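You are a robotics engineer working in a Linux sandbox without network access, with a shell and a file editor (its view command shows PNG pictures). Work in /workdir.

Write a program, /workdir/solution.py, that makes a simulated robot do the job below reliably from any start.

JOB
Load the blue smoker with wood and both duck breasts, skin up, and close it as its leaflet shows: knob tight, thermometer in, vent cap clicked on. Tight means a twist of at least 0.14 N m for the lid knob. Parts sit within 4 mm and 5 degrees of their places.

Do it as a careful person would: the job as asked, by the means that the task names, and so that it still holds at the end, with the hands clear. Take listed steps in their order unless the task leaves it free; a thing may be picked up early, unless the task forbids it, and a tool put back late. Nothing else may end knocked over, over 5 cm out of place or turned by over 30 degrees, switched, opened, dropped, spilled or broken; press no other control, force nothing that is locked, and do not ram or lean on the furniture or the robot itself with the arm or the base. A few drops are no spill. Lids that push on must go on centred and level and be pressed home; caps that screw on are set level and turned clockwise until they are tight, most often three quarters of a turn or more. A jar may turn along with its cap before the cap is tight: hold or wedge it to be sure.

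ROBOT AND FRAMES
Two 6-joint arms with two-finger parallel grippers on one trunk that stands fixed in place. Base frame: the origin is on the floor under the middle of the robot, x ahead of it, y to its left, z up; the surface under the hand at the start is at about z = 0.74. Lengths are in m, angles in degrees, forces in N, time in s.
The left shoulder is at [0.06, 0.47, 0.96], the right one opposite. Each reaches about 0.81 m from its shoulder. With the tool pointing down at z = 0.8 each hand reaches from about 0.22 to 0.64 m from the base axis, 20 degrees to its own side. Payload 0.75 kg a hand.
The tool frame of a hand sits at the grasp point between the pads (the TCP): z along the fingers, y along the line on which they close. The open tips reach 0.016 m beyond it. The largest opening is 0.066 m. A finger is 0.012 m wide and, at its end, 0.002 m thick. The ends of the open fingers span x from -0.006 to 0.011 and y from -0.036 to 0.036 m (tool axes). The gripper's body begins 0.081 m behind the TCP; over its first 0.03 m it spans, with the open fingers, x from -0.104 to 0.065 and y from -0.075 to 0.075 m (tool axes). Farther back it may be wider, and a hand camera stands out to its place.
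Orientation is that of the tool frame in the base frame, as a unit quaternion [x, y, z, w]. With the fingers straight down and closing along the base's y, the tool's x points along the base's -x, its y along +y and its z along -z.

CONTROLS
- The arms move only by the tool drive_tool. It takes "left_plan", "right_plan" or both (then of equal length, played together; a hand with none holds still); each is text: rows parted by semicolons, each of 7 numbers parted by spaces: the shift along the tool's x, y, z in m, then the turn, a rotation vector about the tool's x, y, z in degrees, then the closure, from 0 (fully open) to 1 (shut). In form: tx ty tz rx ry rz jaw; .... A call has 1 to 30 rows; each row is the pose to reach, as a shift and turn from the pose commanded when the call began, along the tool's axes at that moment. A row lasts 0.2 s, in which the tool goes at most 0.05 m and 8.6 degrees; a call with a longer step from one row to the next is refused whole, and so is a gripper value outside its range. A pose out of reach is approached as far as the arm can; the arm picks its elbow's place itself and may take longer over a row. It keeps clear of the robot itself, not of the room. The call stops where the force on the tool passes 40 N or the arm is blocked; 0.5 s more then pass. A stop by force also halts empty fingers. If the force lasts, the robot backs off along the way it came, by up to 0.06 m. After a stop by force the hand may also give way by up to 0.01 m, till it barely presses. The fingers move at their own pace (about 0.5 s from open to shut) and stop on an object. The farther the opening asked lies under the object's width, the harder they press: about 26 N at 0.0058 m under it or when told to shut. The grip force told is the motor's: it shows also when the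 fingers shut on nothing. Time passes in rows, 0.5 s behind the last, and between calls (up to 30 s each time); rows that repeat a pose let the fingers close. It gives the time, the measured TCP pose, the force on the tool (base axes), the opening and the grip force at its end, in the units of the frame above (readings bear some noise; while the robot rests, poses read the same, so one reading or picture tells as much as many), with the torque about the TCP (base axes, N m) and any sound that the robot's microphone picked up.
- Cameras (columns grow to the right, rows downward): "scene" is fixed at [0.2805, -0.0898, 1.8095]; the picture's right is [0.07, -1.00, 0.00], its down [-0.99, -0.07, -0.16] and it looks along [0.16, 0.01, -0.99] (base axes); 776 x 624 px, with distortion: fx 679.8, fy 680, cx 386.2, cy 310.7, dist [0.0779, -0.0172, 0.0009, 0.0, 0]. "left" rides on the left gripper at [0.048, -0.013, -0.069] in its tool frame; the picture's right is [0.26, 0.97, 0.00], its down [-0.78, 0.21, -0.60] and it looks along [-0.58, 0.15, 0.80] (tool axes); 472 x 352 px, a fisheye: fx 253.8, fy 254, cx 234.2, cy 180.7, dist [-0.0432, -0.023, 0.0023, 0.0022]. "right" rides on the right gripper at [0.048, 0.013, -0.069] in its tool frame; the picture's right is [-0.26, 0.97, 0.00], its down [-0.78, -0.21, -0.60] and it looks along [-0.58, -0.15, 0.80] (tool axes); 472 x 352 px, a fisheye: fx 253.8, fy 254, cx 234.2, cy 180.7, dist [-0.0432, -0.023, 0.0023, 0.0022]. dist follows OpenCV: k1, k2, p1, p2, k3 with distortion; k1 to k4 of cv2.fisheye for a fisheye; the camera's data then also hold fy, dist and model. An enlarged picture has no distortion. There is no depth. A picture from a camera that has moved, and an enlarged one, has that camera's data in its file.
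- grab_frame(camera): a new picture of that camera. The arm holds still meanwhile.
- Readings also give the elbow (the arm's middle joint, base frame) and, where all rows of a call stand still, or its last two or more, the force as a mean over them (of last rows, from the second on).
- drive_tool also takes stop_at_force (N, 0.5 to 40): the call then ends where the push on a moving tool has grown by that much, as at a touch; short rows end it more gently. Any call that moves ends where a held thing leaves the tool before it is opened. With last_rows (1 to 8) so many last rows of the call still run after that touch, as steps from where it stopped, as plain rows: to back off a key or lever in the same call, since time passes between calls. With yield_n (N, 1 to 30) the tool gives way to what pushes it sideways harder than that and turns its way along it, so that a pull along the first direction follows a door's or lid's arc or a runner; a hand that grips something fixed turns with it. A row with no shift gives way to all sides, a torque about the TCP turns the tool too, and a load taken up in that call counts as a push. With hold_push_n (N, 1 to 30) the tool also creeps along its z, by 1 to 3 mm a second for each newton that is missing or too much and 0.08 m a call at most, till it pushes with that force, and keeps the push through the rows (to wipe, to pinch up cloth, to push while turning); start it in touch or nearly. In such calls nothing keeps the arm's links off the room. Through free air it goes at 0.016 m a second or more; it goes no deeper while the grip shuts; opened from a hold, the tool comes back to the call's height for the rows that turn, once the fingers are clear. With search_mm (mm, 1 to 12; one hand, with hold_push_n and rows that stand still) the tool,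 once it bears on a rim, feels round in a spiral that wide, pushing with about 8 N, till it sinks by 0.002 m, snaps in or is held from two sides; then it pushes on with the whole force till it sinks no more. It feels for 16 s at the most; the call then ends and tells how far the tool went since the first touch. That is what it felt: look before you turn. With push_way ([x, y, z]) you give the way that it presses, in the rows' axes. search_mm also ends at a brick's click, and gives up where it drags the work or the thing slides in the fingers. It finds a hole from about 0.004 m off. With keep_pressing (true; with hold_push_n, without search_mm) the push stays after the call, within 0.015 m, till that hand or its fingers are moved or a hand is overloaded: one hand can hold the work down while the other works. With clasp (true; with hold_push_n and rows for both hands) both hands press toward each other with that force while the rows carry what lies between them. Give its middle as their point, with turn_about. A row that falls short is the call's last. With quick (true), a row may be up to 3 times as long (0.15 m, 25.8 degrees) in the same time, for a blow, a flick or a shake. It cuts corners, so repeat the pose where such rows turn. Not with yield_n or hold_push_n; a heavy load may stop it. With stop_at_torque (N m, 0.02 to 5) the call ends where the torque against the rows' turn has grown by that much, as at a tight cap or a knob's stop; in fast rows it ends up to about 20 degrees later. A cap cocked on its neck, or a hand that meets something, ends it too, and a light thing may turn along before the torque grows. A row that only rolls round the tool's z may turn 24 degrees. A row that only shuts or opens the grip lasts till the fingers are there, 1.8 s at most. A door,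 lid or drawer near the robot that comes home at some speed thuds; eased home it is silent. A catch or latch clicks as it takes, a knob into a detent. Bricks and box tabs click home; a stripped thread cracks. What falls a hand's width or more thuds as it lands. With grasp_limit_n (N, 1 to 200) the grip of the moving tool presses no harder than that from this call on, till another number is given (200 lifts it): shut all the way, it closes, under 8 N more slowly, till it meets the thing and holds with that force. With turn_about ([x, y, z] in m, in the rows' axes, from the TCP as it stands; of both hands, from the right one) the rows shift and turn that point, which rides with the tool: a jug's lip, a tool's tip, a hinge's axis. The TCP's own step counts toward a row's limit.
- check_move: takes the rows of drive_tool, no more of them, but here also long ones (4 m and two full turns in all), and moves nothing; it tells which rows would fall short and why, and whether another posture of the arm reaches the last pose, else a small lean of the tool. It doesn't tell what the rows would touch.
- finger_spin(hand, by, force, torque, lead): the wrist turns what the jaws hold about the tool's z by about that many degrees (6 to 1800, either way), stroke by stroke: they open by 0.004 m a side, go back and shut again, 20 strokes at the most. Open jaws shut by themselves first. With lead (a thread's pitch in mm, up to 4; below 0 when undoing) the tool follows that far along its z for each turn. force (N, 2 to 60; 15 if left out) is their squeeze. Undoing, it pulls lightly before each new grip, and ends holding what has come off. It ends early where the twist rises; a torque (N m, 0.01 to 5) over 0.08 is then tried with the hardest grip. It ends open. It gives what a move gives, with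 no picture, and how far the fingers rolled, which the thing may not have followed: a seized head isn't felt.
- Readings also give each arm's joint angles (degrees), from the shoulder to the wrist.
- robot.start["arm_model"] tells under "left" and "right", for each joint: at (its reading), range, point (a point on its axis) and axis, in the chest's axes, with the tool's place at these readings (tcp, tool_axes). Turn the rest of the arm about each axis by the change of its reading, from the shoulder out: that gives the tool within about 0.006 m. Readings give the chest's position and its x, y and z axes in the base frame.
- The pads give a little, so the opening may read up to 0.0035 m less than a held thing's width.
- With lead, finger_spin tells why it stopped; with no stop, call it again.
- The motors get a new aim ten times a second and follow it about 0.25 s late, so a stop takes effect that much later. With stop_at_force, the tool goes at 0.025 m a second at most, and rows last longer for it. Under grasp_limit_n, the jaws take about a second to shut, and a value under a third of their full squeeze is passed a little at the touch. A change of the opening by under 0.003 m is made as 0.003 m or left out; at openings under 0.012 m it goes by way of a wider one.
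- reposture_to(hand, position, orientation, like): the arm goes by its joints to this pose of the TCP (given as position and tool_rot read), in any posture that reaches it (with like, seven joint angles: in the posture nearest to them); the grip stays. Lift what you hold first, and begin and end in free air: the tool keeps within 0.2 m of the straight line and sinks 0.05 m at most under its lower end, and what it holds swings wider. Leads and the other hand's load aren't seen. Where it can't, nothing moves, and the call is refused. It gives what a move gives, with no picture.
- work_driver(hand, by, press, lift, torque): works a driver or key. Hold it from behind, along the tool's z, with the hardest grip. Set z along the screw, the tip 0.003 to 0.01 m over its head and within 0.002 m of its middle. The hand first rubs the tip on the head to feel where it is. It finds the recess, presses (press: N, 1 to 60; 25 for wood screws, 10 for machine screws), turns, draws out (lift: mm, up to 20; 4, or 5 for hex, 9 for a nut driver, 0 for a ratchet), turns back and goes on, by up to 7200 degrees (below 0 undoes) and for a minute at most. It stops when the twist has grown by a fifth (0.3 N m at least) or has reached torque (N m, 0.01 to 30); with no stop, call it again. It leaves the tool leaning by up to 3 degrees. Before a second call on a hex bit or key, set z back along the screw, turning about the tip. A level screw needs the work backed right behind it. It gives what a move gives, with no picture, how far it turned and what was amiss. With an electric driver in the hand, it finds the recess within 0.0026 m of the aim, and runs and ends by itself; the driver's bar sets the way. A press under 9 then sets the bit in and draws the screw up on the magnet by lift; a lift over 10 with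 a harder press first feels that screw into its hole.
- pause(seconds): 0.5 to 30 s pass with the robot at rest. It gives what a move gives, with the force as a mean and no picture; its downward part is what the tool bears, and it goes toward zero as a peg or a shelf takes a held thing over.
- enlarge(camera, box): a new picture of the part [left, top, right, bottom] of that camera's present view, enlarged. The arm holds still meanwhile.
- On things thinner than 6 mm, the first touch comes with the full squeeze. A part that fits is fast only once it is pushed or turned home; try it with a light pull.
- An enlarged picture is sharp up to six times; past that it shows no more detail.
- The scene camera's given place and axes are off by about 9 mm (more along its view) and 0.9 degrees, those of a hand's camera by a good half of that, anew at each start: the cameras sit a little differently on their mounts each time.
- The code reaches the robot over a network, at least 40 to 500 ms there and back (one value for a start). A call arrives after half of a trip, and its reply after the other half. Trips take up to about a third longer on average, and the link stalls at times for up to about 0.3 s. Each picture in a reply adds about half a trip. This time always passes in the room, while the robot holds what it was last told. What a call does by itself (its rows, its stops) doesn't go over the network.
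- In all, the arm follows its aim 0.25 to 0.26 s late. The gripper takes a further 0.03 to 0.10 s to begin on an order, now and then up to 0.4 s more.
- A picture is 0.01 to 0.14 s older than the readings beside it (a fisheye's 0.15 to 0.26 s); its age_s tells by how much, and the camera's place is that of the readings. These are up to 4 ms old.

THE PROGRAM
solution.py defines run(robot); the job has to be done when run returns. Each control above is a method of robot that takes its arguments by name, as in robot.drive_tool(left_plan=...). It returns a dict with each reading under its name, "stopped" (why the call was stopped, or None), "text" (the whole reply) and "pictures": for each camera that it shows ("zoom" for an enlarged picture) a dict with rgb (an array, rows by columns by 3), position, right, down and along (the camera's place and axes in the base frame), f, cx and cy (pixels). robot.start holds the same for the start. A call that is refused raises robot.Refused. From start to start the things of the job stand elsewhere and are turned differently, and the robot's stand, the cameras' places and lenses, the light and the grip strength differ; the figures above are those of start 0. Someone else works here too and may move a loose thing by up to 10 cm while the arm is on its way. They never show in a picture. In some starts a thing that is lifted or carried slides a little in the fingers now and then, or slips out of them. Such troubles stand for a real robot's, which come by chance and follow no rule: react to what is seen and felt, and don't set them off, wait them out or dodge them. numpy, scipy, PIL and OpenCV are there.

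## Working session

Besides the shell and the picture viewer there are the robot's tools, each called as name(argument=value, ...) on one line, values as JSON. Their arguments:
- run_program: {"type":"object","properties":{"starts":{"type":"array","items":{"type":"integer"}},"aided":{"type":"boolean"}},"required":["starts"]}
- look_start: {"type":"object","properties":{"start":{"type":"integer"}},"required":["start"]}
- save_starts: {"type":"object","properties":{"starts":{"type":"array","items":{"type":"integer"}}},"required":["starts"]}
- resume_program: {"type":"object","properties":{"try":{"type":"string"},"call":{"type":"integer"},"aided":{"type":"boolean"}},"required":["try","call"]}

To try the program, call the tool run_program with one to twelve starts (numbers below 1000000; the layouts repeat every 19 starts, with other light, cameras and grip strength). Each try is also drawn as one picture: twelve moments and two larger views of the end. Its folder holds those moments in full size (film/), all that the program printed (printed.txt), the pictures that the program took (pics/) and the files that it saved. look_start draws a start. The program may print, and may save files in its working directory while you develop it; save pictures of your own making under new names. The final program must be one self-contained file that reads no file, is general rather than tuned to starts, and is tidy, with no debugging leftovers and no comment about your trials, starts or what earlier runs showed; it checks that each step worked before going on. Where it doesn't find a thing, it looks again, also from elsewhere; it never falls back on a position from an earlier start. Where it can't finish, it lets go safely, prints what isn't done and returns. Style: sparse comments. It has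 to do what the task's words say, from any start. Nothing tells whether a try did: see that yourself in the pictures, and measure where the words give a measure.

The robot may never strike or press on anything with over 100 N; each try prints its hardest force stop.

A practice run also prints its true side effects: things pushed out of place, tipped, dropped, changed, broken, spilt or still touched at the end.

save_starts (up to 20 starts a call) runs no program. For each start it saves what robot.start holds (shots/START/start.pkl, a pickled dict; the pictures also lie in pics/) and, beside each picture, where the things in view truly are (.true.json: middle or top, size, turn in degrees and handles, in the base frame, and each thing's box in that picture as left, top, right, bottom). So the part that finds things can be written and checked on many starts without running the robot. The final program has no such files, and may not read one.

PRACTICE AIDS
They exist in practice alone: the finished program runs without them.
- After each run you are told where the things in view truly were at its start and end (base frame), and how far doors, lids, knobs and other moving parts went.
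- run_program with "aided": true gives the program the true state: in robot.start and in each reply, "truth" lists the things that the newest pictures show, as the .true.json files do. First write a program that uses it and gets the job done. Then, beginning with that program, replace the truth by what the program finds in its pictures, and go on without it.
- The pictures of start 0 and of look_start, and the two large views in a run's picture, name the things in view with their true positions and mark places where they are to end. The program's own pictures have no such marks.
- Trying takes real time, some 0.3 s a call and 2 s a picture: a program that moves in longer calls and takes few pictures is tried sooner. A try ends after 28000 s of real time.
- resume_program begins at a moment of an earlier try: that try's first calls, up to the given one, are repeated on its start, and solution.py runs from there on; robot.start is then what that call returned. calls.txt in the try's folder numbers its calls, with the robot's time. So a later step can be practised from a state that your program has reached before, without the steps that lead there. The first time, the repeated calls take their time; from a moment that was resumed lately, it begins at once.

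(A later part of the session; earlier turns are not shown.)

```bash
cd /workdir; cat src/g_survey.py
```

```text
# ---------------------------------------------------------------- finding the things

# Mean and spread of a colour, as tones less those of the table, and what any other colour counts.
COLOURS = {
    "wood": ((0, 0, 0), (0.4, 0.12, 0.045), 0.05),
    "blue": ((-0.17, 0.65, 0.05), (0.4, 0.25, 0.12), 0.02),
    "steel": ((0.2, 0.25, 0.01), (0.3, 0.1, 0.06), 0.05),
    "black": ((-0.25, 0.25, 0), (0.25, 0.12, 0.06), 0.05),
    "rubber": ((-0.95, 0.28, 0), (0.3, 0.15, 0.08), 0.05),
    "red": ((0, -0.35, -0.35), (0.3, 0.22, 0.15), 0.05),
    "skin": ((0.22, 0.08, 0.045), (0.25, 0.11, 0.075), 0.15),
    "cherry": ((0.17, 0, 0.01), (0.11, 0.1, 0.05), 0.35),
    "pale": ((0.18, 0.05, 0.04), (0.4, 0.3, 0.055), 0.05),
    "flesh": ((-0.1, -0.15, -0.28), (0.3, 0.18, 0.12), 0.05),
}


def patch(x, y, z, a, b):
    return np.array([[x + i * a, y + k * b, z] for i in (-1, 0, 1) for k in (-1, 0, 1)])


AROUND = "wood", np.array([34 * rz(a)[:, 0] for a in range(0, 360, 30)])
PATCHES = {
    "pan": [("blue", patch(0, 0, 60, 52, 87))],
    "lid": [("blue", patch(0, 0, 40, 55, 45)), ("rubber", patch(0, GROMMET, 46, 2, 2))],
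    "guard": [("steel", patch(0, 0, 27, 42, 78))], "grid": [("wood", patch(0, 0, 2, 45, 78))],
    "block": [("pale", patch(0, 0, 13, 6, 5)), ("cherry", patch(0, 0, 17, 8, 7)), AROUND],
    "duck": [("skin", patch(0, 0, 24, 30, 8))],
    "knob": [("black", patch(0, 0, 22, 7, 7)), AROUND], "cap": [("red", patch(0, 0, 10, 4, 4))],
    "thermometer": [("steel", patch(0, 0, 48, 7, 7))], "stand": [("wood", patch(6, 0, 40, 1, 16))],
    "board": [("steel", np.vstack([patch(0, 0, 8, 6, 24), patch(0, 0, 8, 134, 27)]))],
}
FLESH_UP = [("flesh", patch(0, 0, 2, 30, 8))]
ROUND = "knob", "cap", "thermometer"
SYMMETRY = {"lid": 360, "stand": 360} | dict.fromkeys(ROUND, 1)
TIPPED = {"block": [ry(90), rx(90)], "cap": [ry(90), ry(180)], "knob": [ry(61), ry(90), ry(180)],
          "thermometer": [ry(68), ry(90), ry(180)], "duck": [ry(180)]}
ON_STAND = {"thermometer": flat(-18, 0, 0, 6), "cap": flat(22, 0, 0, 40)}
SURE, LIKELY = 0.33, 0.2  # merits of a place found for a thing
ORIGIN, CELLS, PITCH = np.array([50, -720]), (400, 680), 2


class TopView:
    """A picture redrawn from above on a level plane."""

    def __init__(self, shot, z):
        self.eye, self.z = shot.T[:3, 3], z
        x, y = np.indices(CELLS) * PITCH + ORIGIN[:, None, None]
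        pixels = shot.project(np.dstack([x, y, np.full(CELLS, z)]))
        self.free = sample(shot.free, pixels, cv2.INTER_NEAREST) > 0
        self.tones = sample(shot.tones, pixels)
        table = self.free & (abs(x - 375) < 145) & (abs(y + 100) < 330) & (self.tones[..., 1] < -0.12)
        self.tones -= np.median(self.tones[table], 0) if table.any() else 0

    def likeness(self, colour):
        mean, spread, least = COLOURS[colour]
        tones = self.tones - mean
        if colour == "cherry":
            tones[..., 0] -= cv2.resize(median_filter(self.tones[::4, ::4, 0], 9), CELLS[::-1])
        return (least + (1 - least) * np.exp(-0.5 * ((tones / spread) ** 2).sum(2)) * self.free).astype("f4")

    def edge_maps(self):
        """The strength of edges for eight directions of their normal."""
        gx, gy = np.gradient(self.tones, axis=(0, 1))
        sizes = [norm(gx * np.cos(a) + gy * np.sin(a), axis=2) for a in np.arange(8) * np.pi / 8]
        sizes = [np.maximum(0, sizes[k] - 0.7 * sizes[(k + 4) % 8]) for k in range(8)]
        return [np.where(self.free, cv2.GaussianBlur(cv2.dilate(size / (size + 0.03), np.ones((2, 2))), (0, 0), 0.8),
                         0.2).astype("f4") for size in sizes]

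    def cells(self, points):
        points = self.eye + (points - self.eye) * (self.z - self.eye[2]) / (points[:, 2:] - self.eye[2])
        return (points[:, :2] - ORIGIN) / PITCH


def search(shot, sort, z, patches, rest=np.eye(3), area=None):
    """The scores and poses at which a picture looks most like a thing resting at height z, within an area."""
    kind, found = KINDS[sort], []
    patches = FLESH_UP if sort == "duck" and rest[2, 2] < 0 else patches
    view = TopView(shot, z + 0.6 * kind.size[2])
    edges, colours = view.edge_maps(), [view.likeness(colour) for colour, _ in patches]
    half = int(np.clip((view.eye[2] - z) / 16, 20, 60))
    period = 360 if abs(rest[2, 2]) < 0.9 and sort in ROUND else SYMMETRY.get(sort, 180)
    yaws = np.arange(0, period, np.clip(800 // kind.size[:2].max(), 4, 10))
    tile = np.dstack(np.indices((2 * half, 2 * half))) * PITCH

    def mean_at(maps, cells, weights):
        total = np.zeros((2 * half, 2 * half), "f4")
        for image, (i, k), weight in zip(maps, np.rint(cells).astype(int) - half, weights):
            if min(i, k) >= 0:
                part = image[i:i + 2 * half, k:k + 2 * half]
                total[:part.shape[0], :part.shape[1]] += weight * part
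        return total / (np.sum(weights) + 1e-9)

    for x, y in itertools.product(np.arange(190, 700, 2 * half * PITCH), np.arange(-560, 500, 2 * half * PITCH)):
        places = tile + [x, y]
        for yaw in yaws:
            T = kind.lying(rz(yaw) @ rest, *places[half, half], z)
            score = (places[..., 0] < 720) * (area(places, yaw) if area else 1.0)
            for image, (_, points) in zip(colours, patches):
                score = score * mean_at([image] * len(points), view.cells(apply(T, points)), [1] * len(points))
            if score.max() < 0.15:
                continue
            rows = visible_edges(kind, T, view.eye, [])
            points = apply(T, rows[:, :3])
            cells = view.cells(points)
            tangent = view.cells(points + rows[:, 3:6] @ T[:3, :3].T) - cells
            bins = (np.rint(np.arctan2(tangent[:, 1], tangent[:, 0]) * 8 / np.pi).astype(int) + 4) % 8
            score = np.sqrt(score) * mean_at([edges[k] for k in bins], cells, rows[:, 12])
            for _ in range(4):
                i, k = np.unravel_index(score.argmax(), score.shape)
                found.append((score[i, k], places[i, k], yaw))
                score[max(0, i - 8):i + 9, max(0, k - 8):k + 9] = 0
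    best = []
    for score, place, yaw in sorted(found, key=lambda item: -item[0])[:600]:
        if score > 0.15 and all(norm(place - other) > 0.6 * kind.size[:2].min() for _, other, _ in best):
            best.append((score, place, yaw))
    return [(score, kind.lying(rz(yaw) @ rest, *place, z)) for score, place, yaw in best[:4]]


def leaning(kind, T, layout, inset):
    """The pose in which a flat thing let down at T comes to rest on the bodies under it, but for its very rim."""
    steps = [np.arange(inset - size / 2, size / 2 - inset + 1.5, 3) for size in kind.size[:2]]
    points = apply(T, [(x, y, 0) for x, y in itertools.product(*steps)])
    cloud = np.c_[points[:, :2] - T[:2, 3], heights(points, layout)]
    planes = Solid(np.r_[cloud, np.zeros((1, 3))]).planes
    plane = max(planes[planes[:, 2] > 0.01], key=lambda plane: plane[3] / plane[2])
    tilt = unit(np.cross(EZ, plane[:3])) * np.degrees(np.arccos(plane[2]))
    return pose([*T[:2, 3], -plane[3] / plane[2]], turn(tilt) @ T[:3, :3])


class Survey(World):
    """Keeps track of what stands where on the table."""

    def __init__(self, robot):
        super().__init__(robot)
        self.left_end, self.room, self.tones = -np.inf, None, None
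        self.beyond, self.explored = np.full(CELLS, 20.0), False  # the room where the scene camera does not see
        for name, T in ON_STAND.items():
            self.things[name].attach(self.things["stand"], T, [1, 1, 0.3, 0.5, 0.5, 2])

    def rise(self, arm, z=905):
        for _ in range(4):
            with suppress(Stopped):
                if arm.place()[2, 3] < z - 8:
                    arm.go(arm.over(arm.place(), z), 20)

    def park_arms(self):
        for arm in self.arms:
            if not arm.parked:
                self.rise(arm)
                arm.jump(pose([20, arm.side * 200, 1030], rz(-arm.side * 90) @ DOWN))
                arm.parked = True

    def suppose(self, thing, T, camera, blocks, firm):
        """Puts a thing where a camera seems to show it, as unsure as that camera's pose."""
        relative = inv(camera()) @ T

        def seen():
            eye, there = camera()[:3, 3], camera() @ relative
            position = eye + (there[:3, 3] - eye) * (T[2, 3] - eye[2]) / (there[2, 3] - eye[2])
            return pose(position, rz(yaw_of(there @ inv(T))) @ T[:3, :3])

        shift, spin = 3 + thing.kind.size.max() / 40, 2 + 250 / thing.kind.size.max()
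        rise, tilt = (4, 7) if not firm else (0.7, 2) if is_tipped(T) else (0.3, 0.1)
        thing.parent, thing.found = None, True
        self.belief.derive(thing.name, seen, blocks, [shift, shift, rise, tilt, tilt, spin])

    def trail(self, thing, z, reach):
        """Where a lost thing can be: where it was, or within reach where the table has changed since it was seen."""
        tones, then = thing.sighting
        still = norm(cv2.GaussianBlur(self.tones - tones, (0, 0), 1.5), axis=2) < 0.06
        still = cv2.erode(still.astype("u1"), np.ones((int(thing.kind.size[:2].min() * 0.64) | 1,) * 2))

        def area(places, _):
            pixels = self.overview.project(np.dstack([places, np.full(places.shape[:2], z + thing.kind.size[2] / 2)]))
            way = norm(places - thing.last[:2, 3], axis=2)
            changed = sample(still, pixels, cv2.INTER_NEAREST) == 0
            return (way < 15) | (norm(places - then[:2, 3], axis=2) < 15) | ((way < reach) & changed)

        return area

    def searches(self, thing):
        """Where and how to search for a thing, in order: the height, colours, ways of resting and area."""
        sort, last, board = thing.sort, thing.last, self.things["board"]
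        riders = [other for other in self.things.values() if other.parent is thing and other.found]
        plain, upright = PATCHES[sort][:sort not in ("pan", "grid")], [np.eye(3)]
        full = PATCHES[sort] + [(colour, apply(self.belief[other.name], points))
                                for other in riders for colour, points in PATCHES[other.sort]]

        def on_board(places, yaw):
            local = (places - board.place()[:2, 3]) @ board.place()[:2, :2]
            return (abs(local) < [100, 12]).all(2) & (abs(wrap(yaw - yaw_of(board.place()), 180)) < 12)

        if sort == "duck" and board.known() and last is None:
            yield TABLE + board.kind.size[2], full, upright, on_board
        if last is not None:
            z = thing.kind.lowest(last)
            yield z, plain, upright + TIPPED.get(sort, []), self.trail(thing, z, 140)
        z = TABLE + (thing.slot[3] if thing.slot else 0)
        area = None if last is None else self.trail(thing, z, np.inf)
        yield z, plain if riders and sort != "stand" else full, upright, area
        if last is not None and sort in TIPPED:
            yield z, plain, TIPPED[sort], area

    def candidates(self, thing, shot, z, patches, rests, area):
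        """The likely poses of a thing with their scores, the likeliest first."""
        free, usual = shot.free.copy(), -90 if thing.last is None else yaw_of(thing.last)
        for other in self.known():
            if other.sort == thing.sort or not (area or (other.sort, thing.sort) == ("board", "duck")):
                for solid in other.kind.solids:
                    shot.hide(other.place(), solid, 0)
        places = [place for rest in rests for place in search(shot, thing.sort, z, patches, rest, area)]
        places.sort(key=lambda place: -place[0])
        shot.free = free
        trace("FIND", thing.name, area and area.__name__, [(round(float(s), 2), T[:2, 3], round(tilt_of(T))) for s, T in places[:6]])  # DEV
        sided = thing.sort in SYMMETRY and not thing.slot and (thing.sort != "stand" or thing.last is None)
        return [(score, T if sided or is_tipped(T) else flat(*T[:2, 3], wrap(yaw_of(T) - usual, 180) + usual, T[2, 3]))
                for score, T in places[:9]]

    def restings(self, thing, T, eye):
        """The poses that a thing appearing at T may have, each with its bearer, if seated, and whether it lies flat."""
        kind, layout = thing.kind, self.layout(thing)
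        sight = apply(T, kind.middle) - eye

        def at(z):
            return pose(T[:3, 3] + sight * (z - kind.lowest(T)) / sight[2], T[:3, :3])

        if thing.slot:
            return [(T, None, True)]
        seats = [(self.things[name], flat(0, y, 0, z)) for sort, name, y, z in SLOTS if sort == thing.sort]
        seats += [(self.things["stand"], seat) for sort, seat in ON_STAND.items() if sort == thing.sort]
        seats = [(bearer, bearer.place() @ seat) for bearer, seat in seats if bearer.known() and not is_tipped(T)]
        seated = [(at(U[2, 3]), bearer, True) for bearer, U in seats if norm((at(U[2, 3]) - U)[:2, 3]) < 10]
        cocked = [(U @ pose([11 * s, 0, 21.6], ry(-23 * s)), None, False) for _, U in seats for s in (-1, 1)
                  if thing.sort == "guard" and norm((T - U)[:2, 3]) < 30]  # with one skirt on a ledge
        z = kind.lowest(T)
        for _ in range(2):
            z = heights(apply(at(z), [kind.middle]), layout)[0]
        firm = np.ptp(heights(apply(at(z), kind.middle + 0.8 * (kind.wire - kind.middle)), layout)) < 2
        if thing.last is None:
            return [(at(z) if firm else T, None, True)]
        poses = [at(z)] * (thing.sort != "thermometer" or is_tipped(T))  # it cannot stand on its stem
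        if not firm and not is_tipped(T) and thing.sort not in ROUND:
            leans = [leaning(kind, at(z / 2 + TABLE / 2 + 5), layout[1:], inset) for inset in (1.5, 8)]
            poses += [U for U in [at(TABLE)] + leans if not is_tipped(U)]
        return seated + cocked + [(U, None, firm) for U in poses]

    def clashes(self, thing, bearer):
        """Whether a thing would stand inside another one."""
        core = apply(thing.place(), thing.kind.middle + 0.6 * (thing.kind.wire - thing.kind.middle))
        return any(other.kind.gap_to(apply(inv(other.place()), core), 1) < -5 for other in self.known()
                   if not (other.slot or other.rides(thing) or other is bearer))

    def find_in(self, thing, shot, camera, blocks, bar):
        """Searches a picture for a thing and checks the likely places, on enlarged pictures if it is the scene's.

        Returns the merit of the best place, which is taken if that passes the bar.
        """
        before, parent, best = self.belief.save(), thing.parent, None
        most, sure = 0, False
        for how in list(self.searches(thing)):
            shot.T = camera()
            for score, T in [] if sure else self.candidates(thing, shot, *how):
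                if sure and norm((T - best[1])[:2, 3]) > 45:
                    continue
                close = shot if shot.fisheye else self.zoom(apply(T, thing.kind.wire), 30)
                for U, bearer, firm in self.restings(thing, T, camera()[:3, 3]) if close else []:
                    self.suppose(thing, U, camera, blocks, firm)
                    share = self.locate(close, camera, blocks, thing, 0.4, doubts=(0,))
                    share *= min(1, 2 * self.in_view(close, thing)) * (not self.clashes(thing, bearer))
                    stayed = thing.last is not None and norm(between(thing.last, thing.place())[:3]) < 6
                    unmarked = tilt_of(U) > 150 and thing.sort in ROUND
                    share += 0.1 * unmarked + 0.08 * stayed + 0.06 * bool(bearer) - 0.04 * (not firm)
                    trace("   as", round(tilt_of(U)), U[:3, 3], bearer and bearer.name, firm, round(share, 2), "->", thing.place()[:3, 3], round(tilt_of(thing.place())))  # DEV
                    share -= thing.kind.least
                    if share > -0.1 and share + score / 2 > most:
                        most, best = share + score / 2, (self.belief.save(), U, bearer)
                        sure = share > 0.12 and most > SURE
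                    self.belief.restore(before)
                    thing.parent, thing.found = parent, False
                keep(close)  # DEV
        if most > bar:
            saved, U, bearer = best
            self.belief.restore(saved)
            thing.parent, thing.found, thing.sought, thing.misses = None, True, False, 0
            thing.sighting = self.tones, thing.place()
            if bearer:
                thing.rest(bearer, (inv(bearer.place()) @ U)[2, 3], 1.5, 1.5)
            audit(self, thing, None)  # DEV
        trace("MERIT", thing.name, round(most, 2), bar)  # DEV
        return most

    def look_for(self, thing, view=None, bar=SURE):
        """Searches for a thing from a view, which is an arm and its pose, or else with the scene camera."""
        if view is None:
            return self.find_in(thing, self.overview, self.scene_camera, ["scene"], bar)
        arm, T = view
        arm.jump(T)
        arm.open()
        self.look(arm)
        merit = self.find_in(thing, self.shot, arm.camera, arm.blocks + [arm.mount], bar)
        self.park_arms()
        return merit

    def scan(self, thing):
        """Searches from many views, the nearest first; if none leaves no doubt, it takes the best."""
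        last = (400, 0) if thing.last is None else thing.last[:2, 3]
        views = [(self.arms[y <= 0], pose([x, y, 980], ry(8) @ DOWN))
                 for x in (200, 320, 470) for y in (-400, -200, 0, 200, 380)]
        views = sorted([(arm, T) for arm, T in views if arm.joints_for(T) is not None],
                       key=lambda view: norm(view[1][:2, 3] + [60, 0] - last)) + [None]
        merits = []
        while not thing.found and len(merits) < len(views):
            merits.append(self.look_for(thing, views[len(merits)]))
        if not thing.found and max(merits) > LIKELY:
            self.look_for(thing, views[np.argmax(merits)], LIKELY)
        return thing.found

    def survey(self):
        """Checks the things on the table against a new scene picture and finds those that have gone."""
        self.park_arms()
        shot = self.overview = self.grab("scene")
        shot.T = self.scene_camera()
        self.hide_arms(shot)
        self.tones = np.where(shot.free[..., None], shot.tones, np.nan)
        trace("SURVEY #%d" % mark(shot)); self.focus = None  # DEV
        for thing in self.things.values():
            if not thing.found and thing.last is not None:
                self.look_for(thing)
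        standing = [thing for thing in self.things.values() if not thing.parent and thing.sort != "duck"]
        riding = [thing for thing in self.things.values()
                  if not (thing in standing or thing.slot or thing.sort == "pan")]
        for things in (standing, riding):
            for thing in things:
                if thing.found and self.in_view(shot, thing) > 0.5:
                    if (self.fit_thing(shot, self.scene_camera, ["scene"], thing, 2) > 0.55
                            or self.look_from_above(thing)[thing]):
                        thing.sighting = self.tones, thing.place()
                    else:
                        thing.lose()
                elif thing.found and thing.misses:
                    thing.lose()
            for thing in [thing for thing in things if not thing.found and self.look_for(thing) <= SURE]:
                if not thing.sought and not self.scan(thing):
                    thing.sought = thing.last is not None and thing.sort not in ("pan", "lid")  # it may be covered
                    if not thing.sought:
                        raise Trouble(f"the {thing.sort} is nowhere to be seen")
        shot.T = self.scene_camera()
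        keep(shot)  # DEV
        self.room = self.map_table(shot)

    def explore(self):
        """Maps with a hand's camera the far right of the table, which the scene camera may not show."""
        arm = self.arms[1]
        self.explored = True
        for y in (-520, -400):
            arm.jump(pose([250, y, 1000], ry(8) @ DOWN))
            arm.open()
            self.look(arm)
            self.beyond = self.map_table(self.shot)

    def map_table(self, shot):
        """How far each point of the table is from things that are no part of the job."""
        view = TopView(shot, TABLE)
        for thing in self.known():
            shot.hide(thing.place(), Solid(thing.kind.wire), 12)
            self.left_end = max(self.left_end, apply(thing.place(), thing.kind.wire)[:, 1].max())
        x, y = np.indices(CELLS) * PITCH + ORIGIN[:, None, None]
        unknown = (cv2.erode(TopView(shot, TABLE).free.astype("u1"), np.ones((5, 5))) > 0) & (x > 240) & (x < 640)
        sharp = norm(np.dstack(np.gradient(view.tones, axis=(0, 1))), axis=2) > 0.04
        odd = (view.likeness("wood") < 0.15) & ((view.tones[..., 0] > 0.05) | (view.tones[..., 2] < -0.1))
        odd = (odd | sharp) & unknown & (y < self.left_end - 35)
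        _, clusters = cv2.connectedComponents(cv2.dilate(odd.astype("u1"), np.ones((13, 13))))
        bare = np.ones(CELLS, "u1")
        for k in np.nonzero(np.bincount(clusters[odd]) > 150)[0]:
            cv2.fillConvexPoly(bare, cv2.convexHull(np.argwhere(odd & (clusters == k))[:, ::-1].astype("i4")), 0)
        return np.where(view.free, cv2.distanceTransform(bare, cv2.DIST_L2, 3) * PITCH, self.beyond)

    def room_at(self, points):
        i, k = np.clip((points[:, :2] - ORIGIN) // PITCH, 0, np.subtract(CELLS, 1)).astype(int).T
        return self.room[i, k].min()

    def is_bare(self, points):
        return self.room_at(points) > 40 and points[:, 1].max() < self.left_end - 35
```

```bash
cd /workdir; cat src/k_job.py
```

```text
# ---------------------------------------------------------------- making room

TURNS = {"block": (0, 180), "guard": (0, 180), "grid": (0, 180), "knob": range(0, 360, 45), "cap": range(0, 360, 45)}
RIGHTING, FLIPPING = 74, 115  # as far as a hand can tip over next to the table, or with a breast on end


def seats(slot, base, near=None):
    """The poses that fill a slot of a bearer at base, or only the one nearest to a pose."""
    sort, _, y, z = slot
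    poses = [base @ flat(0, y, yaw, z) for yaw in TURNS.get(sort, (0,))]
    return poses if near is None else [min(poses, key=lambda T: norm(between(near, T)))]


def all_ways(kind, R, spot):
    return [kind.lying(rz(yaw) @ R, *spot[:3, 3]) for yaw in range(0, 360, 30)]


def righted(thing, T, spot):
    """The poses on a spot in which a thing tipped as at T is turned as far toward upright as a hand can."""
    if thing.sort == "duck":
        turns = [angle * T[:3, 1] for angle in (-FLIPPING, FLIPPING)]
    elif tilt_of(T) > 150:
        turns = [RIGHTING * T[:3, :3] @ rz(a)[:, 0] for a in range(0, 360, 45)]
    else:
        turns = [min(RIGHTING, tilt_of(T)) * unit(np.cross(T[:3, 2], EZ))]
    return [U for vector in turns for U in all_ways(thing.kind, turn(vector) @ T[:3, :3], spot)]


class Bench(Hands):
    """The pan is too heavy to lift and too far off to load, so it is slid nearer through a cleared lane."""

    bench = home = None

    def choose_bench(self):
        pan = self.things["pan"].place()
        board, grid = (apply(thing.place(), thing.kind.wire)[:, 1] for thing in map(self.things.get, ("board", "grid")))
        start = pan[1, 3]
        y = min(np.clip(grid.max() + 86, 0, 25), board.min() - 84)
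        if y - 45 < start < y + 7 and start > -130:
            y = start
        self.bench = flat(298, y, -90)

    def lane(self):
        (x, start), y = self.things["pan"].place()[:2, 3], self.bench[1, 3]
        return Body([box((x - 112, x + 112), (min(y - 80, start), max(y + 76, start + 1)), (TABLE, TABLE + 62)),
                     box((182, max(x, 415)), (y - 80, y + 76), (TABLE, TABLE + 62))]), np.eye(4)

    def delivery(self, thing, spot, layout):
        """What it will cost to bring a thing, or what it bears, from a spot into the smoker."""
        cost, smoker = 0, [(PLATFORM, np.eye(4)), (KINDS["pan"], self.bench)]
        for part in self.things.values():
            slots = [slot for slot in SLOTS if slot[0] == part.sort]
            if slots and part.rides(thing):
                base = raised(self.bench, 55 * (slots[0][1] == "lid"))
                plan = plan_move(self.arms, part.sort, spot @ inv(thing.place()) @ part.place(),
                                 seats(slots[0], base)[:3], layout + smoker, smoker)
                cost += plan[0] if plan else np.inf
        return cost

    def spots(self, thing, layout, rather_not=()):
        """Free spots on the table near the robot with what they cost, the best first."""
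        here, found = thing.place(), []
        yaws = {"guard": (0, -90, 90, 180), "stand": (-90,), "grid": (-90, 90)}.get(thing.sort, (yaw_of(here),))
        for x, y, yaw in itertools.product(range(215, 500 if is_tipped(here) else 440, 15), range(-500, 460, 15), yaws):
            spot = flat(x, y, yaw)
            outline = apply(spot, thing.kind.wire)
            cost = norm((spot - here)[:2, 3]) / 100 + abs(wrap(yaw - yaw_of(here))) / 90
            if outline[:, 0].min() > 200 and self.is_bare(outline):
                gap = min(body.gap_to(apply(inv(T), outline), 40) for body, T in layout)
                if gap > (8 if thing.sort == "guard" else 13):
                    cost += sum(3 * (body.gap_to(apply(inv(T), outline), 40) < 22) for body, T in rather_not)
                    found.append((cost + ((40 - gap) / 14) ** 2, spot))
        return sorted(found, key=lambda item: item[0])

    def hurdle(self, thing, spot, layout):
        """How high a thing has to be lifted on the straight way to a spot."""
        here = thing.place()
        foot = thing.kind.middle + patch(0, 0, 0, *thing.kind.size[:2] / 2 + 8)
        ends = [apply(T, foot) for T in (here, spot)]
        way = np.linspace(*ends, int(norm(spot[:2, 3] - here[:2, 3]) / 12) + 2)[1:].reshape(-1, 3)
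        return max(0, heights(way[way[:, 0] > 185], layout).max() - thing.kind.lowest(here))

    def plan_aside(self, thing, keep_free, movable=(), reserve=False):
        """The best plan to set a thing aside so that it can be fetched later, or None."""
        layout, best, limit = self.layout(thing, *movable), None, 40
        here = thing.place()
        if not (reserve or is_tipped(here) or plan_move(self.arms, thing.sort, here, [here], layout, layout, 80)):
            return None
        loose = [(other.kind, other.place()) for other in movable
                 if clearance(other.kind, other.place(), keep_free) > 12]
        spots = self.spots(thing, layout + keep_free, loose)
        if is_tipped(here):
            return self.plan_righting(thing, [spot for _, spot in spots[::5]], layout)
        for cost, spot in spots:
            if cost < limit:
                cost += self.hurdle(thing, spot, layout) / 4
            if cost < limit and clearance(thing.kind, spot, layout + keep_free) > 8:
                plan = plan_move(self.arms, thing.sort, None if reserve else here, [spot], layout, layout, limit - cost)
                total = cost + plan[0] + self.delivery(thing, spot, layout) if plan else np.inf
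                if total < limit:
                    best, limit = plan, total - 1.5
        return best

    def plan_righting(self, thing, spots, layout):
        """A plan that turns a tipped thing toward upright, or else lays it so that this can be done next."""
        def plan(start, goals):
            return plan_move(self.arms, thing.sort, start, goals, layout, layout, 25)

        T = thing.place()
        direct = thing.sort == "thermometer" and tilt_of(T) < 150  # it can only stand in the lid
        grommet = all_ways(thing.kind, np.eye(3), self.bench @ flat(0, GROMMET, 0, 69))
        plans = [plan(T, righted(thing, T, spot)) for spot in spots[:30] if not direct]
        if any(plans):
            return min(filter(None, plans), key=lambda option: option[0])
        for spot in spots:
            poses = all_ways(thing.kind, T[:3, :3], spot)
            if plan(T, poses):
                best = plan(T, [U for U in poses if plan(U, grommet if direct else righted(thing, U, spot))])
                if best:
                    return best
        return None

    def clear_lane(self):
        """Takes the next thing out of the pan's way; tells whether there was one."""
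        pan, guard, grid = (self.things[name] for name in ("pan", "guard", "grid"))
        small = [thing for thing in self.known() if not thing.parent and not thing.slot
                 and thing.kind.size.max() < (120 if thing.place()[2, 3] < TABLE + 4 else 100)]
        keep_free = [self.lane()]
        in_lane = [thing for thing in small + [grid, guard] if not thing.parent
                   and clearance(thing.kind, thing.place(), keep_free) < (-3 if thing is grid else 10)]
        if guard in in_lane:
            plan = self.plan_aside(guard, keep_free, small, True)
            if plan:
                keep_free.append((guard.kind, plan[3]))
        for thing in small + in_lane:
            if thing in in_lane or clearance(thing.kind, thing.place(), keep_free) < 10:
                plan = self.plan_aside(thing, keep_free[:1] if thing is guard else keep_free)
                if thing is guard and thing.place()[0, 3] > 500 and (not plan or plan[0] > 9):
                    self.drag(thing, BAR_ENDS, nudge(thing.place(), np.r_[-130, np.zeros(5)]))
                elif plan:
                    self.set_aside(thing, plan)
                elif not self.explored:
                    self.explore()
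                else:
                    self.loosen([thing])
                return True
        for thing in small:
            if not is_tipped(thing.place()) and self.delivery(thing, thing.place(), self.layout(thing, pan)) == np.inf:
                plan = self.plan_aside(thing, keep_free)
                if plan:
                    self.set_aside(thing, plan)
                    return True
        return False

    def fetch_pan(self):
        """Does the next step of bringing the pan to where the hands can load it; tells whether there was one."""
        pan = self.things["pan"]
        (x, y), far = pan.place()[:2, 3], pan.place()[0, 3] > 450
        if far or self.bench is None:
            self.choose_bench()
        goal = self.bench
        if x < goal[0, 3] + 20 and abs(y - goal[1, 3]) < 25 and abs(wrap(yaw_of(pan.place()) + 90)) < 15:
            return False
        if not self.clear_lane():
            if abs(y - goal[1, 3]) > (7 if far else 20):
                board, slant = self.things["board"], 0.15 * abs(y - goal[1, 3])
                nearest = min(x, apply(board.place(), board.kind.wire)[:, 0].max() + 118) if far else goal[0, 3]
                self.drag(pan, LONG_WALLS, flat(np.clip(nearest, x - slant, x + slant), goal[1, 3], -90))
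            else:
                self.drag(pan, SHORT_WALLS[52 if self.things["grid"].slot else 42], goal)
        return True

    def stand_is_home(self, shift, spin):
        if self.home is None:
            return True
        miss = between(self.things["stand"].place(), self.home)
        return norm(miss[:2]) < shift and abs(miss[5]) < spin

    def return_stand(self):
        """Carries the stand round the smoker toward where it stood, or shoves it the last bit that no grip allows.

        Tells whether it could be brought any nearer.
        """
        stand, pan = self.things["stand"], self.things["pan"]
        here, layout, home = stand.place(), self.layout(stand), self.home
        yaw = yaw_of(home) + np.clip(wrap(yaw_of(pan.place()) - yaw_of(home), 180), -16, 16)
        shifts = itertools.product(range(-60, 120, 4), range(-160, 161, 20))
        for shift in sorted(shifts, key=lambda shift: np.hypot(shift[0], 3 * shift[1])):
            spot = flat(*home[:2, 3] + shift, yaw)
            way = between(here, spot)
            if clearance(stand.kind, spot, layout) < 1 or norm(way) < 8:
                continue
            if -80 < way[0] < -6 and abs(way[1]) < 11 and abs(way[5]) < 12:
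                plan = plan_drag(self.arms, stand, behind("stand", 90 if here[0, 1] < 0 else 270), spot, layout)
                if plan:
                    self.shove(stand, *plan, beyond=15)
                    return True
            if stand.kind.gap(spot, pan.kind, pan.place(), 50) > 47:
                plan = plan_move(self.arms, "stand", here, [spot], layout, layout, 8)
                if plan:
                    side = pan.place()[1, 3] + np.clip(here[1, 3] - pan.place()[1, 3], -140, 140)
                    self.set_aside(stand, plan, [(T[0, 3], side) for T in (here, spot)])
                    return True
        return False

    def loosen(self, things):
        """Pushes one of some things straight along the table to where a hand can fetch it."""
        options = []
        for thing in things:
            here, layout = thing.place(), self.layout(thing)
            if thing.sort not in PUSHES or tilt_of(here) > 5 or here[2, 3] > TABLE + 2:
                continue
            for distance, heading in itertools.product((25, 50, 80), PUSHES[thing.sort][2]):
                track = [here @ pose(s * rz(heading)[:, 0]) for s in np.linspace(8, distance, 8)]
                if (all(clearance(thing.kind, T, layout) > 3 for T in track)
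                        and self.room_at(apply(track[-1], thing.kind.wire)) > 5):
                    options.append((self.delivery(thing, track[-1], layout) + distance / 10, thing, heading, track[-1]))
        for cost, thing, heading, goal in sorted(options, key=lambda option: option[0]):
            plan = cost < np.inf and plan_drag(self.arms, thing, behind(thing.sort, heading), goal, self.layout(thing))
            if plan:
                return self.shove(thing, *plan)
        raise Trouble(f"no hand can move the {things[0].sort}")

    def move_aside(self, things):
        """Brings one of some things to where a hand can fetch it."""
        for thing in things:
            plan = self.plan_aside(thing, [])
            if plan:
                return self.set_aside(thing, plan)
        return self.loosen(things)

    def free_hand(self, arm):
        """Puts down what a hand still holds: where it was, on a free spot or else right below."""
        thing = arm.held
        if thing:
            with suppress(Trouble):
                self.grip(arm, thing)
                self.put(arm, *thing.origin)
        if arm.held:
            with suppress(Trouble):
                self.grip(arm, thing)
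                layout = self.layout(thing)
                for _, spot in self.spots(thing, layout):
                    T = spot @ arm.hold.T
                    if strain(arm, T) + crowding(T, arm.hold.release, thing.kind, spot, layout) < 6:
                        self.put(arm, None, spot)
                        break
        if arm.held:
            with suppress(Trouble):
                while arm.width > arm.hold.least and arm.creep(raised(arm.place(), -8), learn=False)[2] > -5:
                    pass
            self.mislay(thing)
            arm.held = None
        if arm.jaw == 1:
            arm.open(max(arm.width + 7, arm.hold.release))


# ---------------------------------------------------------------- the job

class Job(Bench):
    latest, tight, presses, twists, returns = None, False, 0, 0, 0

    def open_slots(self):
        return [slot for slot in SLOTS if all(thing.slot != slot for thing in self.things.values())]

    def strays(self):
        """The things that lie in or on the smoker but not in their places."""
        pan = self.things["pan"]
        return [thing for thing in self.known() if not thing.slot and thing is not pan
                and (abs(apply(inv(pan.place()) @ thing.place(), thing.kind.middle)) < pan.kind.high + 200 * EZ).all()]

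    def load(self, slot):
        """Brings the part that is easiest to fetch into a slot, or first to where a hand can fetch it."""
        bearer = self.things[slot[1]]
        strays, plans = self.strays(), []
        parts = [thing for thing in strays or self.known() if thing.sort == slot[0] and not thing.slot]
        if strays:
            parts = sorted(parts, key=lambda thing: norm((thing.place() - seats(slot, bearer.place())[0])[:2, 3]))[:1]
        for thing in parts:
            goals = seats(slot, bearer.place(), thing.place() if thing.parent is bearer else None)
            if is_tipped(thing.place()):
                goals = [goals[0] @ pose(R=rz(a)) for a in range(0, 360, 30) if thing.sort == "thermometer"]
            layout, ribs = self.layout(thing), (RIBS, self.things["pan"].place())
            plan = plan_move(self.arms, thing.sort, thing.place(), goals, layout + [ribs], layout)
            if plan:
                plans.append((plan, thing))
        if not parts and not strays:
            for thing in self.things.values():
                thing.sought = False
            raise Trouble(f"the {slot[0]} is nowhere to be seen")
        if not plans:
            stand = self.things["stand"]
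            return self.move_aside([stand if thing.rides(stand) else thing for thing in parts or strays])
        (_, arm, hold, goal), thing = min(plans, key=lambda item: item[0][0])
        goal, sighting = inv(bearer.place()) @ goal, inv(self.scene_camera()) @ bearer.place()
        self.grasp(arm, thing, hold)
        self.put(arm, bearer, goal)
        thing.tries, self.latest = thing.tries + 1, thing.sort
        if thing.sort == "lid":
            self.close(thing, bearer, slot[3], sighting)
        thing.slot = slot

    def close(self, lid, pan, z, sighting):
        """Checks the lid against where the pan was seen before; it then stands for the whole smoker."""
        self.park_arms()
        lid.rest(None, TABLE + z, 3, 1.5)
        shot = self.zoom(apply(lid.place(), lid.kind.wire), 25)
        self.locate(shot, self.scene_camera, ["scene"], lid)
        T = self.scene_camera() @ sighting
        trace("CLOSE", (lid.place() - T)[:3, 3]); keep(shot); audit(self, lid, pan)  # DEV
        if 3.5 < norm((lid.place() - T)[:2, 3]) < 12 and lid.tries < 4:  # further off, the whole smoker was moved
            pan.attach(None, flat(*T[:2, 3], yaw_of(T)), [0.3, 0.3, 0.3, 0.1, 0.1, 0.2])
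            lid.rest(pan, z, 0.5, 0.3)
            raise Trouble("the lid sits askew")
        lid.kind = CLOSED
        pan.attach(lid, flat(0, 0, 0, -z), [0.7, 0.7, 0.2, 0.1, 0.1, 0.4])

    def inspect(self):
        """Measures the parts last put in; one that is off its place has to be put in again."""
        root = self.things[self.things["pan"].blocks[-1]]
        parts = [thing for thing in self.known() if thing.sort == self.latest and thing.slot and thing is not root]
        shot = self.zoom(apply(root.place(), root.kind.wire), 25)
        self.belief.blur(root.name, [1.5, 1.5, 0, 0, 0, 0.7])
        self.locate(shot, self.scene_camera, ["scene"], root, 0.3)
        for thing in [thing for thing in parts if self.in_view(shot, thing) > 0.3]:
            self.belief.blur(thing.name, [2, 2, 0, 0, 0, 1.5])
            seen = self.locate(shot, self.scene_camera, ["scene"], thing, min(0.4, thing.wanted()))
            T = self.belief[thing.name]
            shift = np.hypot(T[0, 3], T[1, 3] - thing.slot[2])
            spin = abs(wrap(yaw_of(T), 180)) * (thing.sort not in ROUND)
            trace("INSPECT", thing.name, round(seen, 2), T[:3, 3], round(shift, 1), round(spin, 1)); audit(self, thing, thing.parent)  # DEV
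            if not seen or shift > min(3.6, 2.3 + 0.3 * thing.tries) or spin > min(4.5, 2.9 + 0.4 * thing.tries):
                print(f"The {thing.sort} is {shift:.1f} mm and {spin:.1f} degrees off its place.")
                thing.slot = None
                if not seen:
                    thing.lose()
        keep(shot)  # DEV

    def tighten(self):
        """Runs the knob down in long strokes, then turns it on in small steps until the twist is enough."""
        knob = self.things["knob"]
        knob.attach(knob.parent, flat(0, 0, 0, 42), [0.3, 0.3, 1.5, 0.2, 0.2, 1])
        arm, hold = plan_touch(self.arms, knob, KNOB_RIM, self.layout(knob))
        self.enclose(arm, knob, hold)
        arm.relax()
        for _ in range(9):
            arm.roll(-150 - arm.q[5], 20)
            self.grip(arm, knob)
            if not arm.roll(280, 10, stop_at_torque=0.1):
                trace("STROKE stop", arm.q[5], arm.twist())  # DEV
                self.grip(arm, knob)
                for _ in range(15):
                    arm.roll(1.5, 2)
                    trace("  twist", round(arm.q[5], 1), round(arm.twist(), 2))  # DEV
                    if arm.twist() > 0.3:
                        self.tight = True
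                        break
            arm.open(hold.opening)
            if self.tight:
                knob.rest(knob.parent, 40, 0.3, 1)
                self.arms[0].clicked = self.arms[1].clicked = False  # the next click will be the cap's
                return self.rise(arm, 930)
        raise Trouble("the knob does not get tight")

    def snapped(self):
        return any(arm.clicked for arm in self.arms)

    def snap(self):
        """Presses the cap home with the shut fingers."""
        cap = self.things["cap"]
        arm, hold = plan_touch(self.arms, cap, CAP_TOP, self.layout(cap))
        aim = self.approach(arm, cap, hold)
        arm.shut(200)
        arm.go(aim(5), 8)
        arm.settle(aim(5))
        arm.creep(aim(), learn=False)
        for force, deeper in ((10, 0), (16, 0), (23, 0), (30, 0), (30, 5), (30, 12)):
            arm.press(force)
            if deeper and not self.snapped():
                with suppress(Stopped):
                    arm.open(7)
                    arm.creep(raised(arm.place(), -deeper), learn=False)
            if self.snapped():
                cap.rest(cap.parent, 40, 0.3, 1)
                break
        self.rise(arm, 930)

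    def square_dial(self):
        """Turns the thermometer in its grommet until its dial reads the right way round."""
        dial = self.things["thermometer"]
        arm, hold = plan_touch(self.arms, dial, DIAL_RIM, self.layout(dial))
        self.enclose(arm, dial, hold)
        angle = yaw_of(self.belief[dial.name])
        arm.roll(np.clip(arm.q[5], -150 - min(angle, 0), 150 - max(angle, 0)) - arm.q[5], 20)
        self.grip(arm, dial)
        arm.roll(angle, 5, stop_at_torque=0.2)
        arm.open(hold.opening)
        self.belief.value[dial.name] = self.belief[dial.name] @ pose(R=rz(-angle))
        self.rise(arm, 930)

    def step(self):
        """Looks at the table and does what is next; tells whether there was anything to do."""
        for arm in self.arms:
            if not arm.calibrated:
                self.calibrate(arm)
        self.survey()
        if self.home is None and self.things["stand"].origin:
            self.home = self.things["stand"].origin[1]
        if self.latest:
            self.inspect()
        slots = self.open_slots()
        save_state(self, slots[:1])  # DEV
        if not self.things["lid"].slot and self.fetch_pan():
            return True
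        if self.things["knob"].slot and not self.tight:
            self.tighten()
        elif self.things["cap"].slot and self.presses < (1 if self.snapped() else 4):
            self.snap()
            self.presses += 1
        elif slots:
            self.load(slots[0])
        elif self.twists < 3 and abs(yaw_of(self.belief["thermometer"])) > 3.3:
            self.twists += 1
            self.square_dial()
        elif self.returns < 7 and not self.stand_is_home(46, 28):
            self.returns += 1
            return self.return_stand()
        else:
            return False
        return True

    def left_to_do(self):
        return ([f"put in the {slot[0]}" for slot in self.open_slots()]
                + ["tighten the knob"] * (not self.tight) + ["click the cap on"] * (not self.snapped())
                + ["put the stand back"] * (not self.stand_is_home(50, 30)))


def do_job(job):
    failures = 0
    for _ in range(80):
        try:
            if not job.step():
                break
            failures = 0
        except Exception as trouble:
            print(f"Setback: {trouble}.")
            trace("!!!", trouble, "" if isinstance(trouble, Trouble) else "BUG " + __import__("traceback").format_exc())  # DEV
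            failures += 1
            busy = [arm for arm in job.arms if arm.hold and not arm.parked]
            for arm in job.arms:
                with suppress(Exception):
                    job.free_hand(arm)
            for arm in busy:
                arm.hold.cost += 1.5
                if failures == 3:  # the fault may lie in what was learnt about this arm
                    with suppress(Exception):
                        job.park_arms()
                        arm.forget()
            if failures > 6:
                break
    with suppress(Exception):
        job.park_arms()
    print("Not done: " + ", ".join(job.left_to_do()) + "." if job.left_to_do() else "The smoker is loaded and closed.")
```

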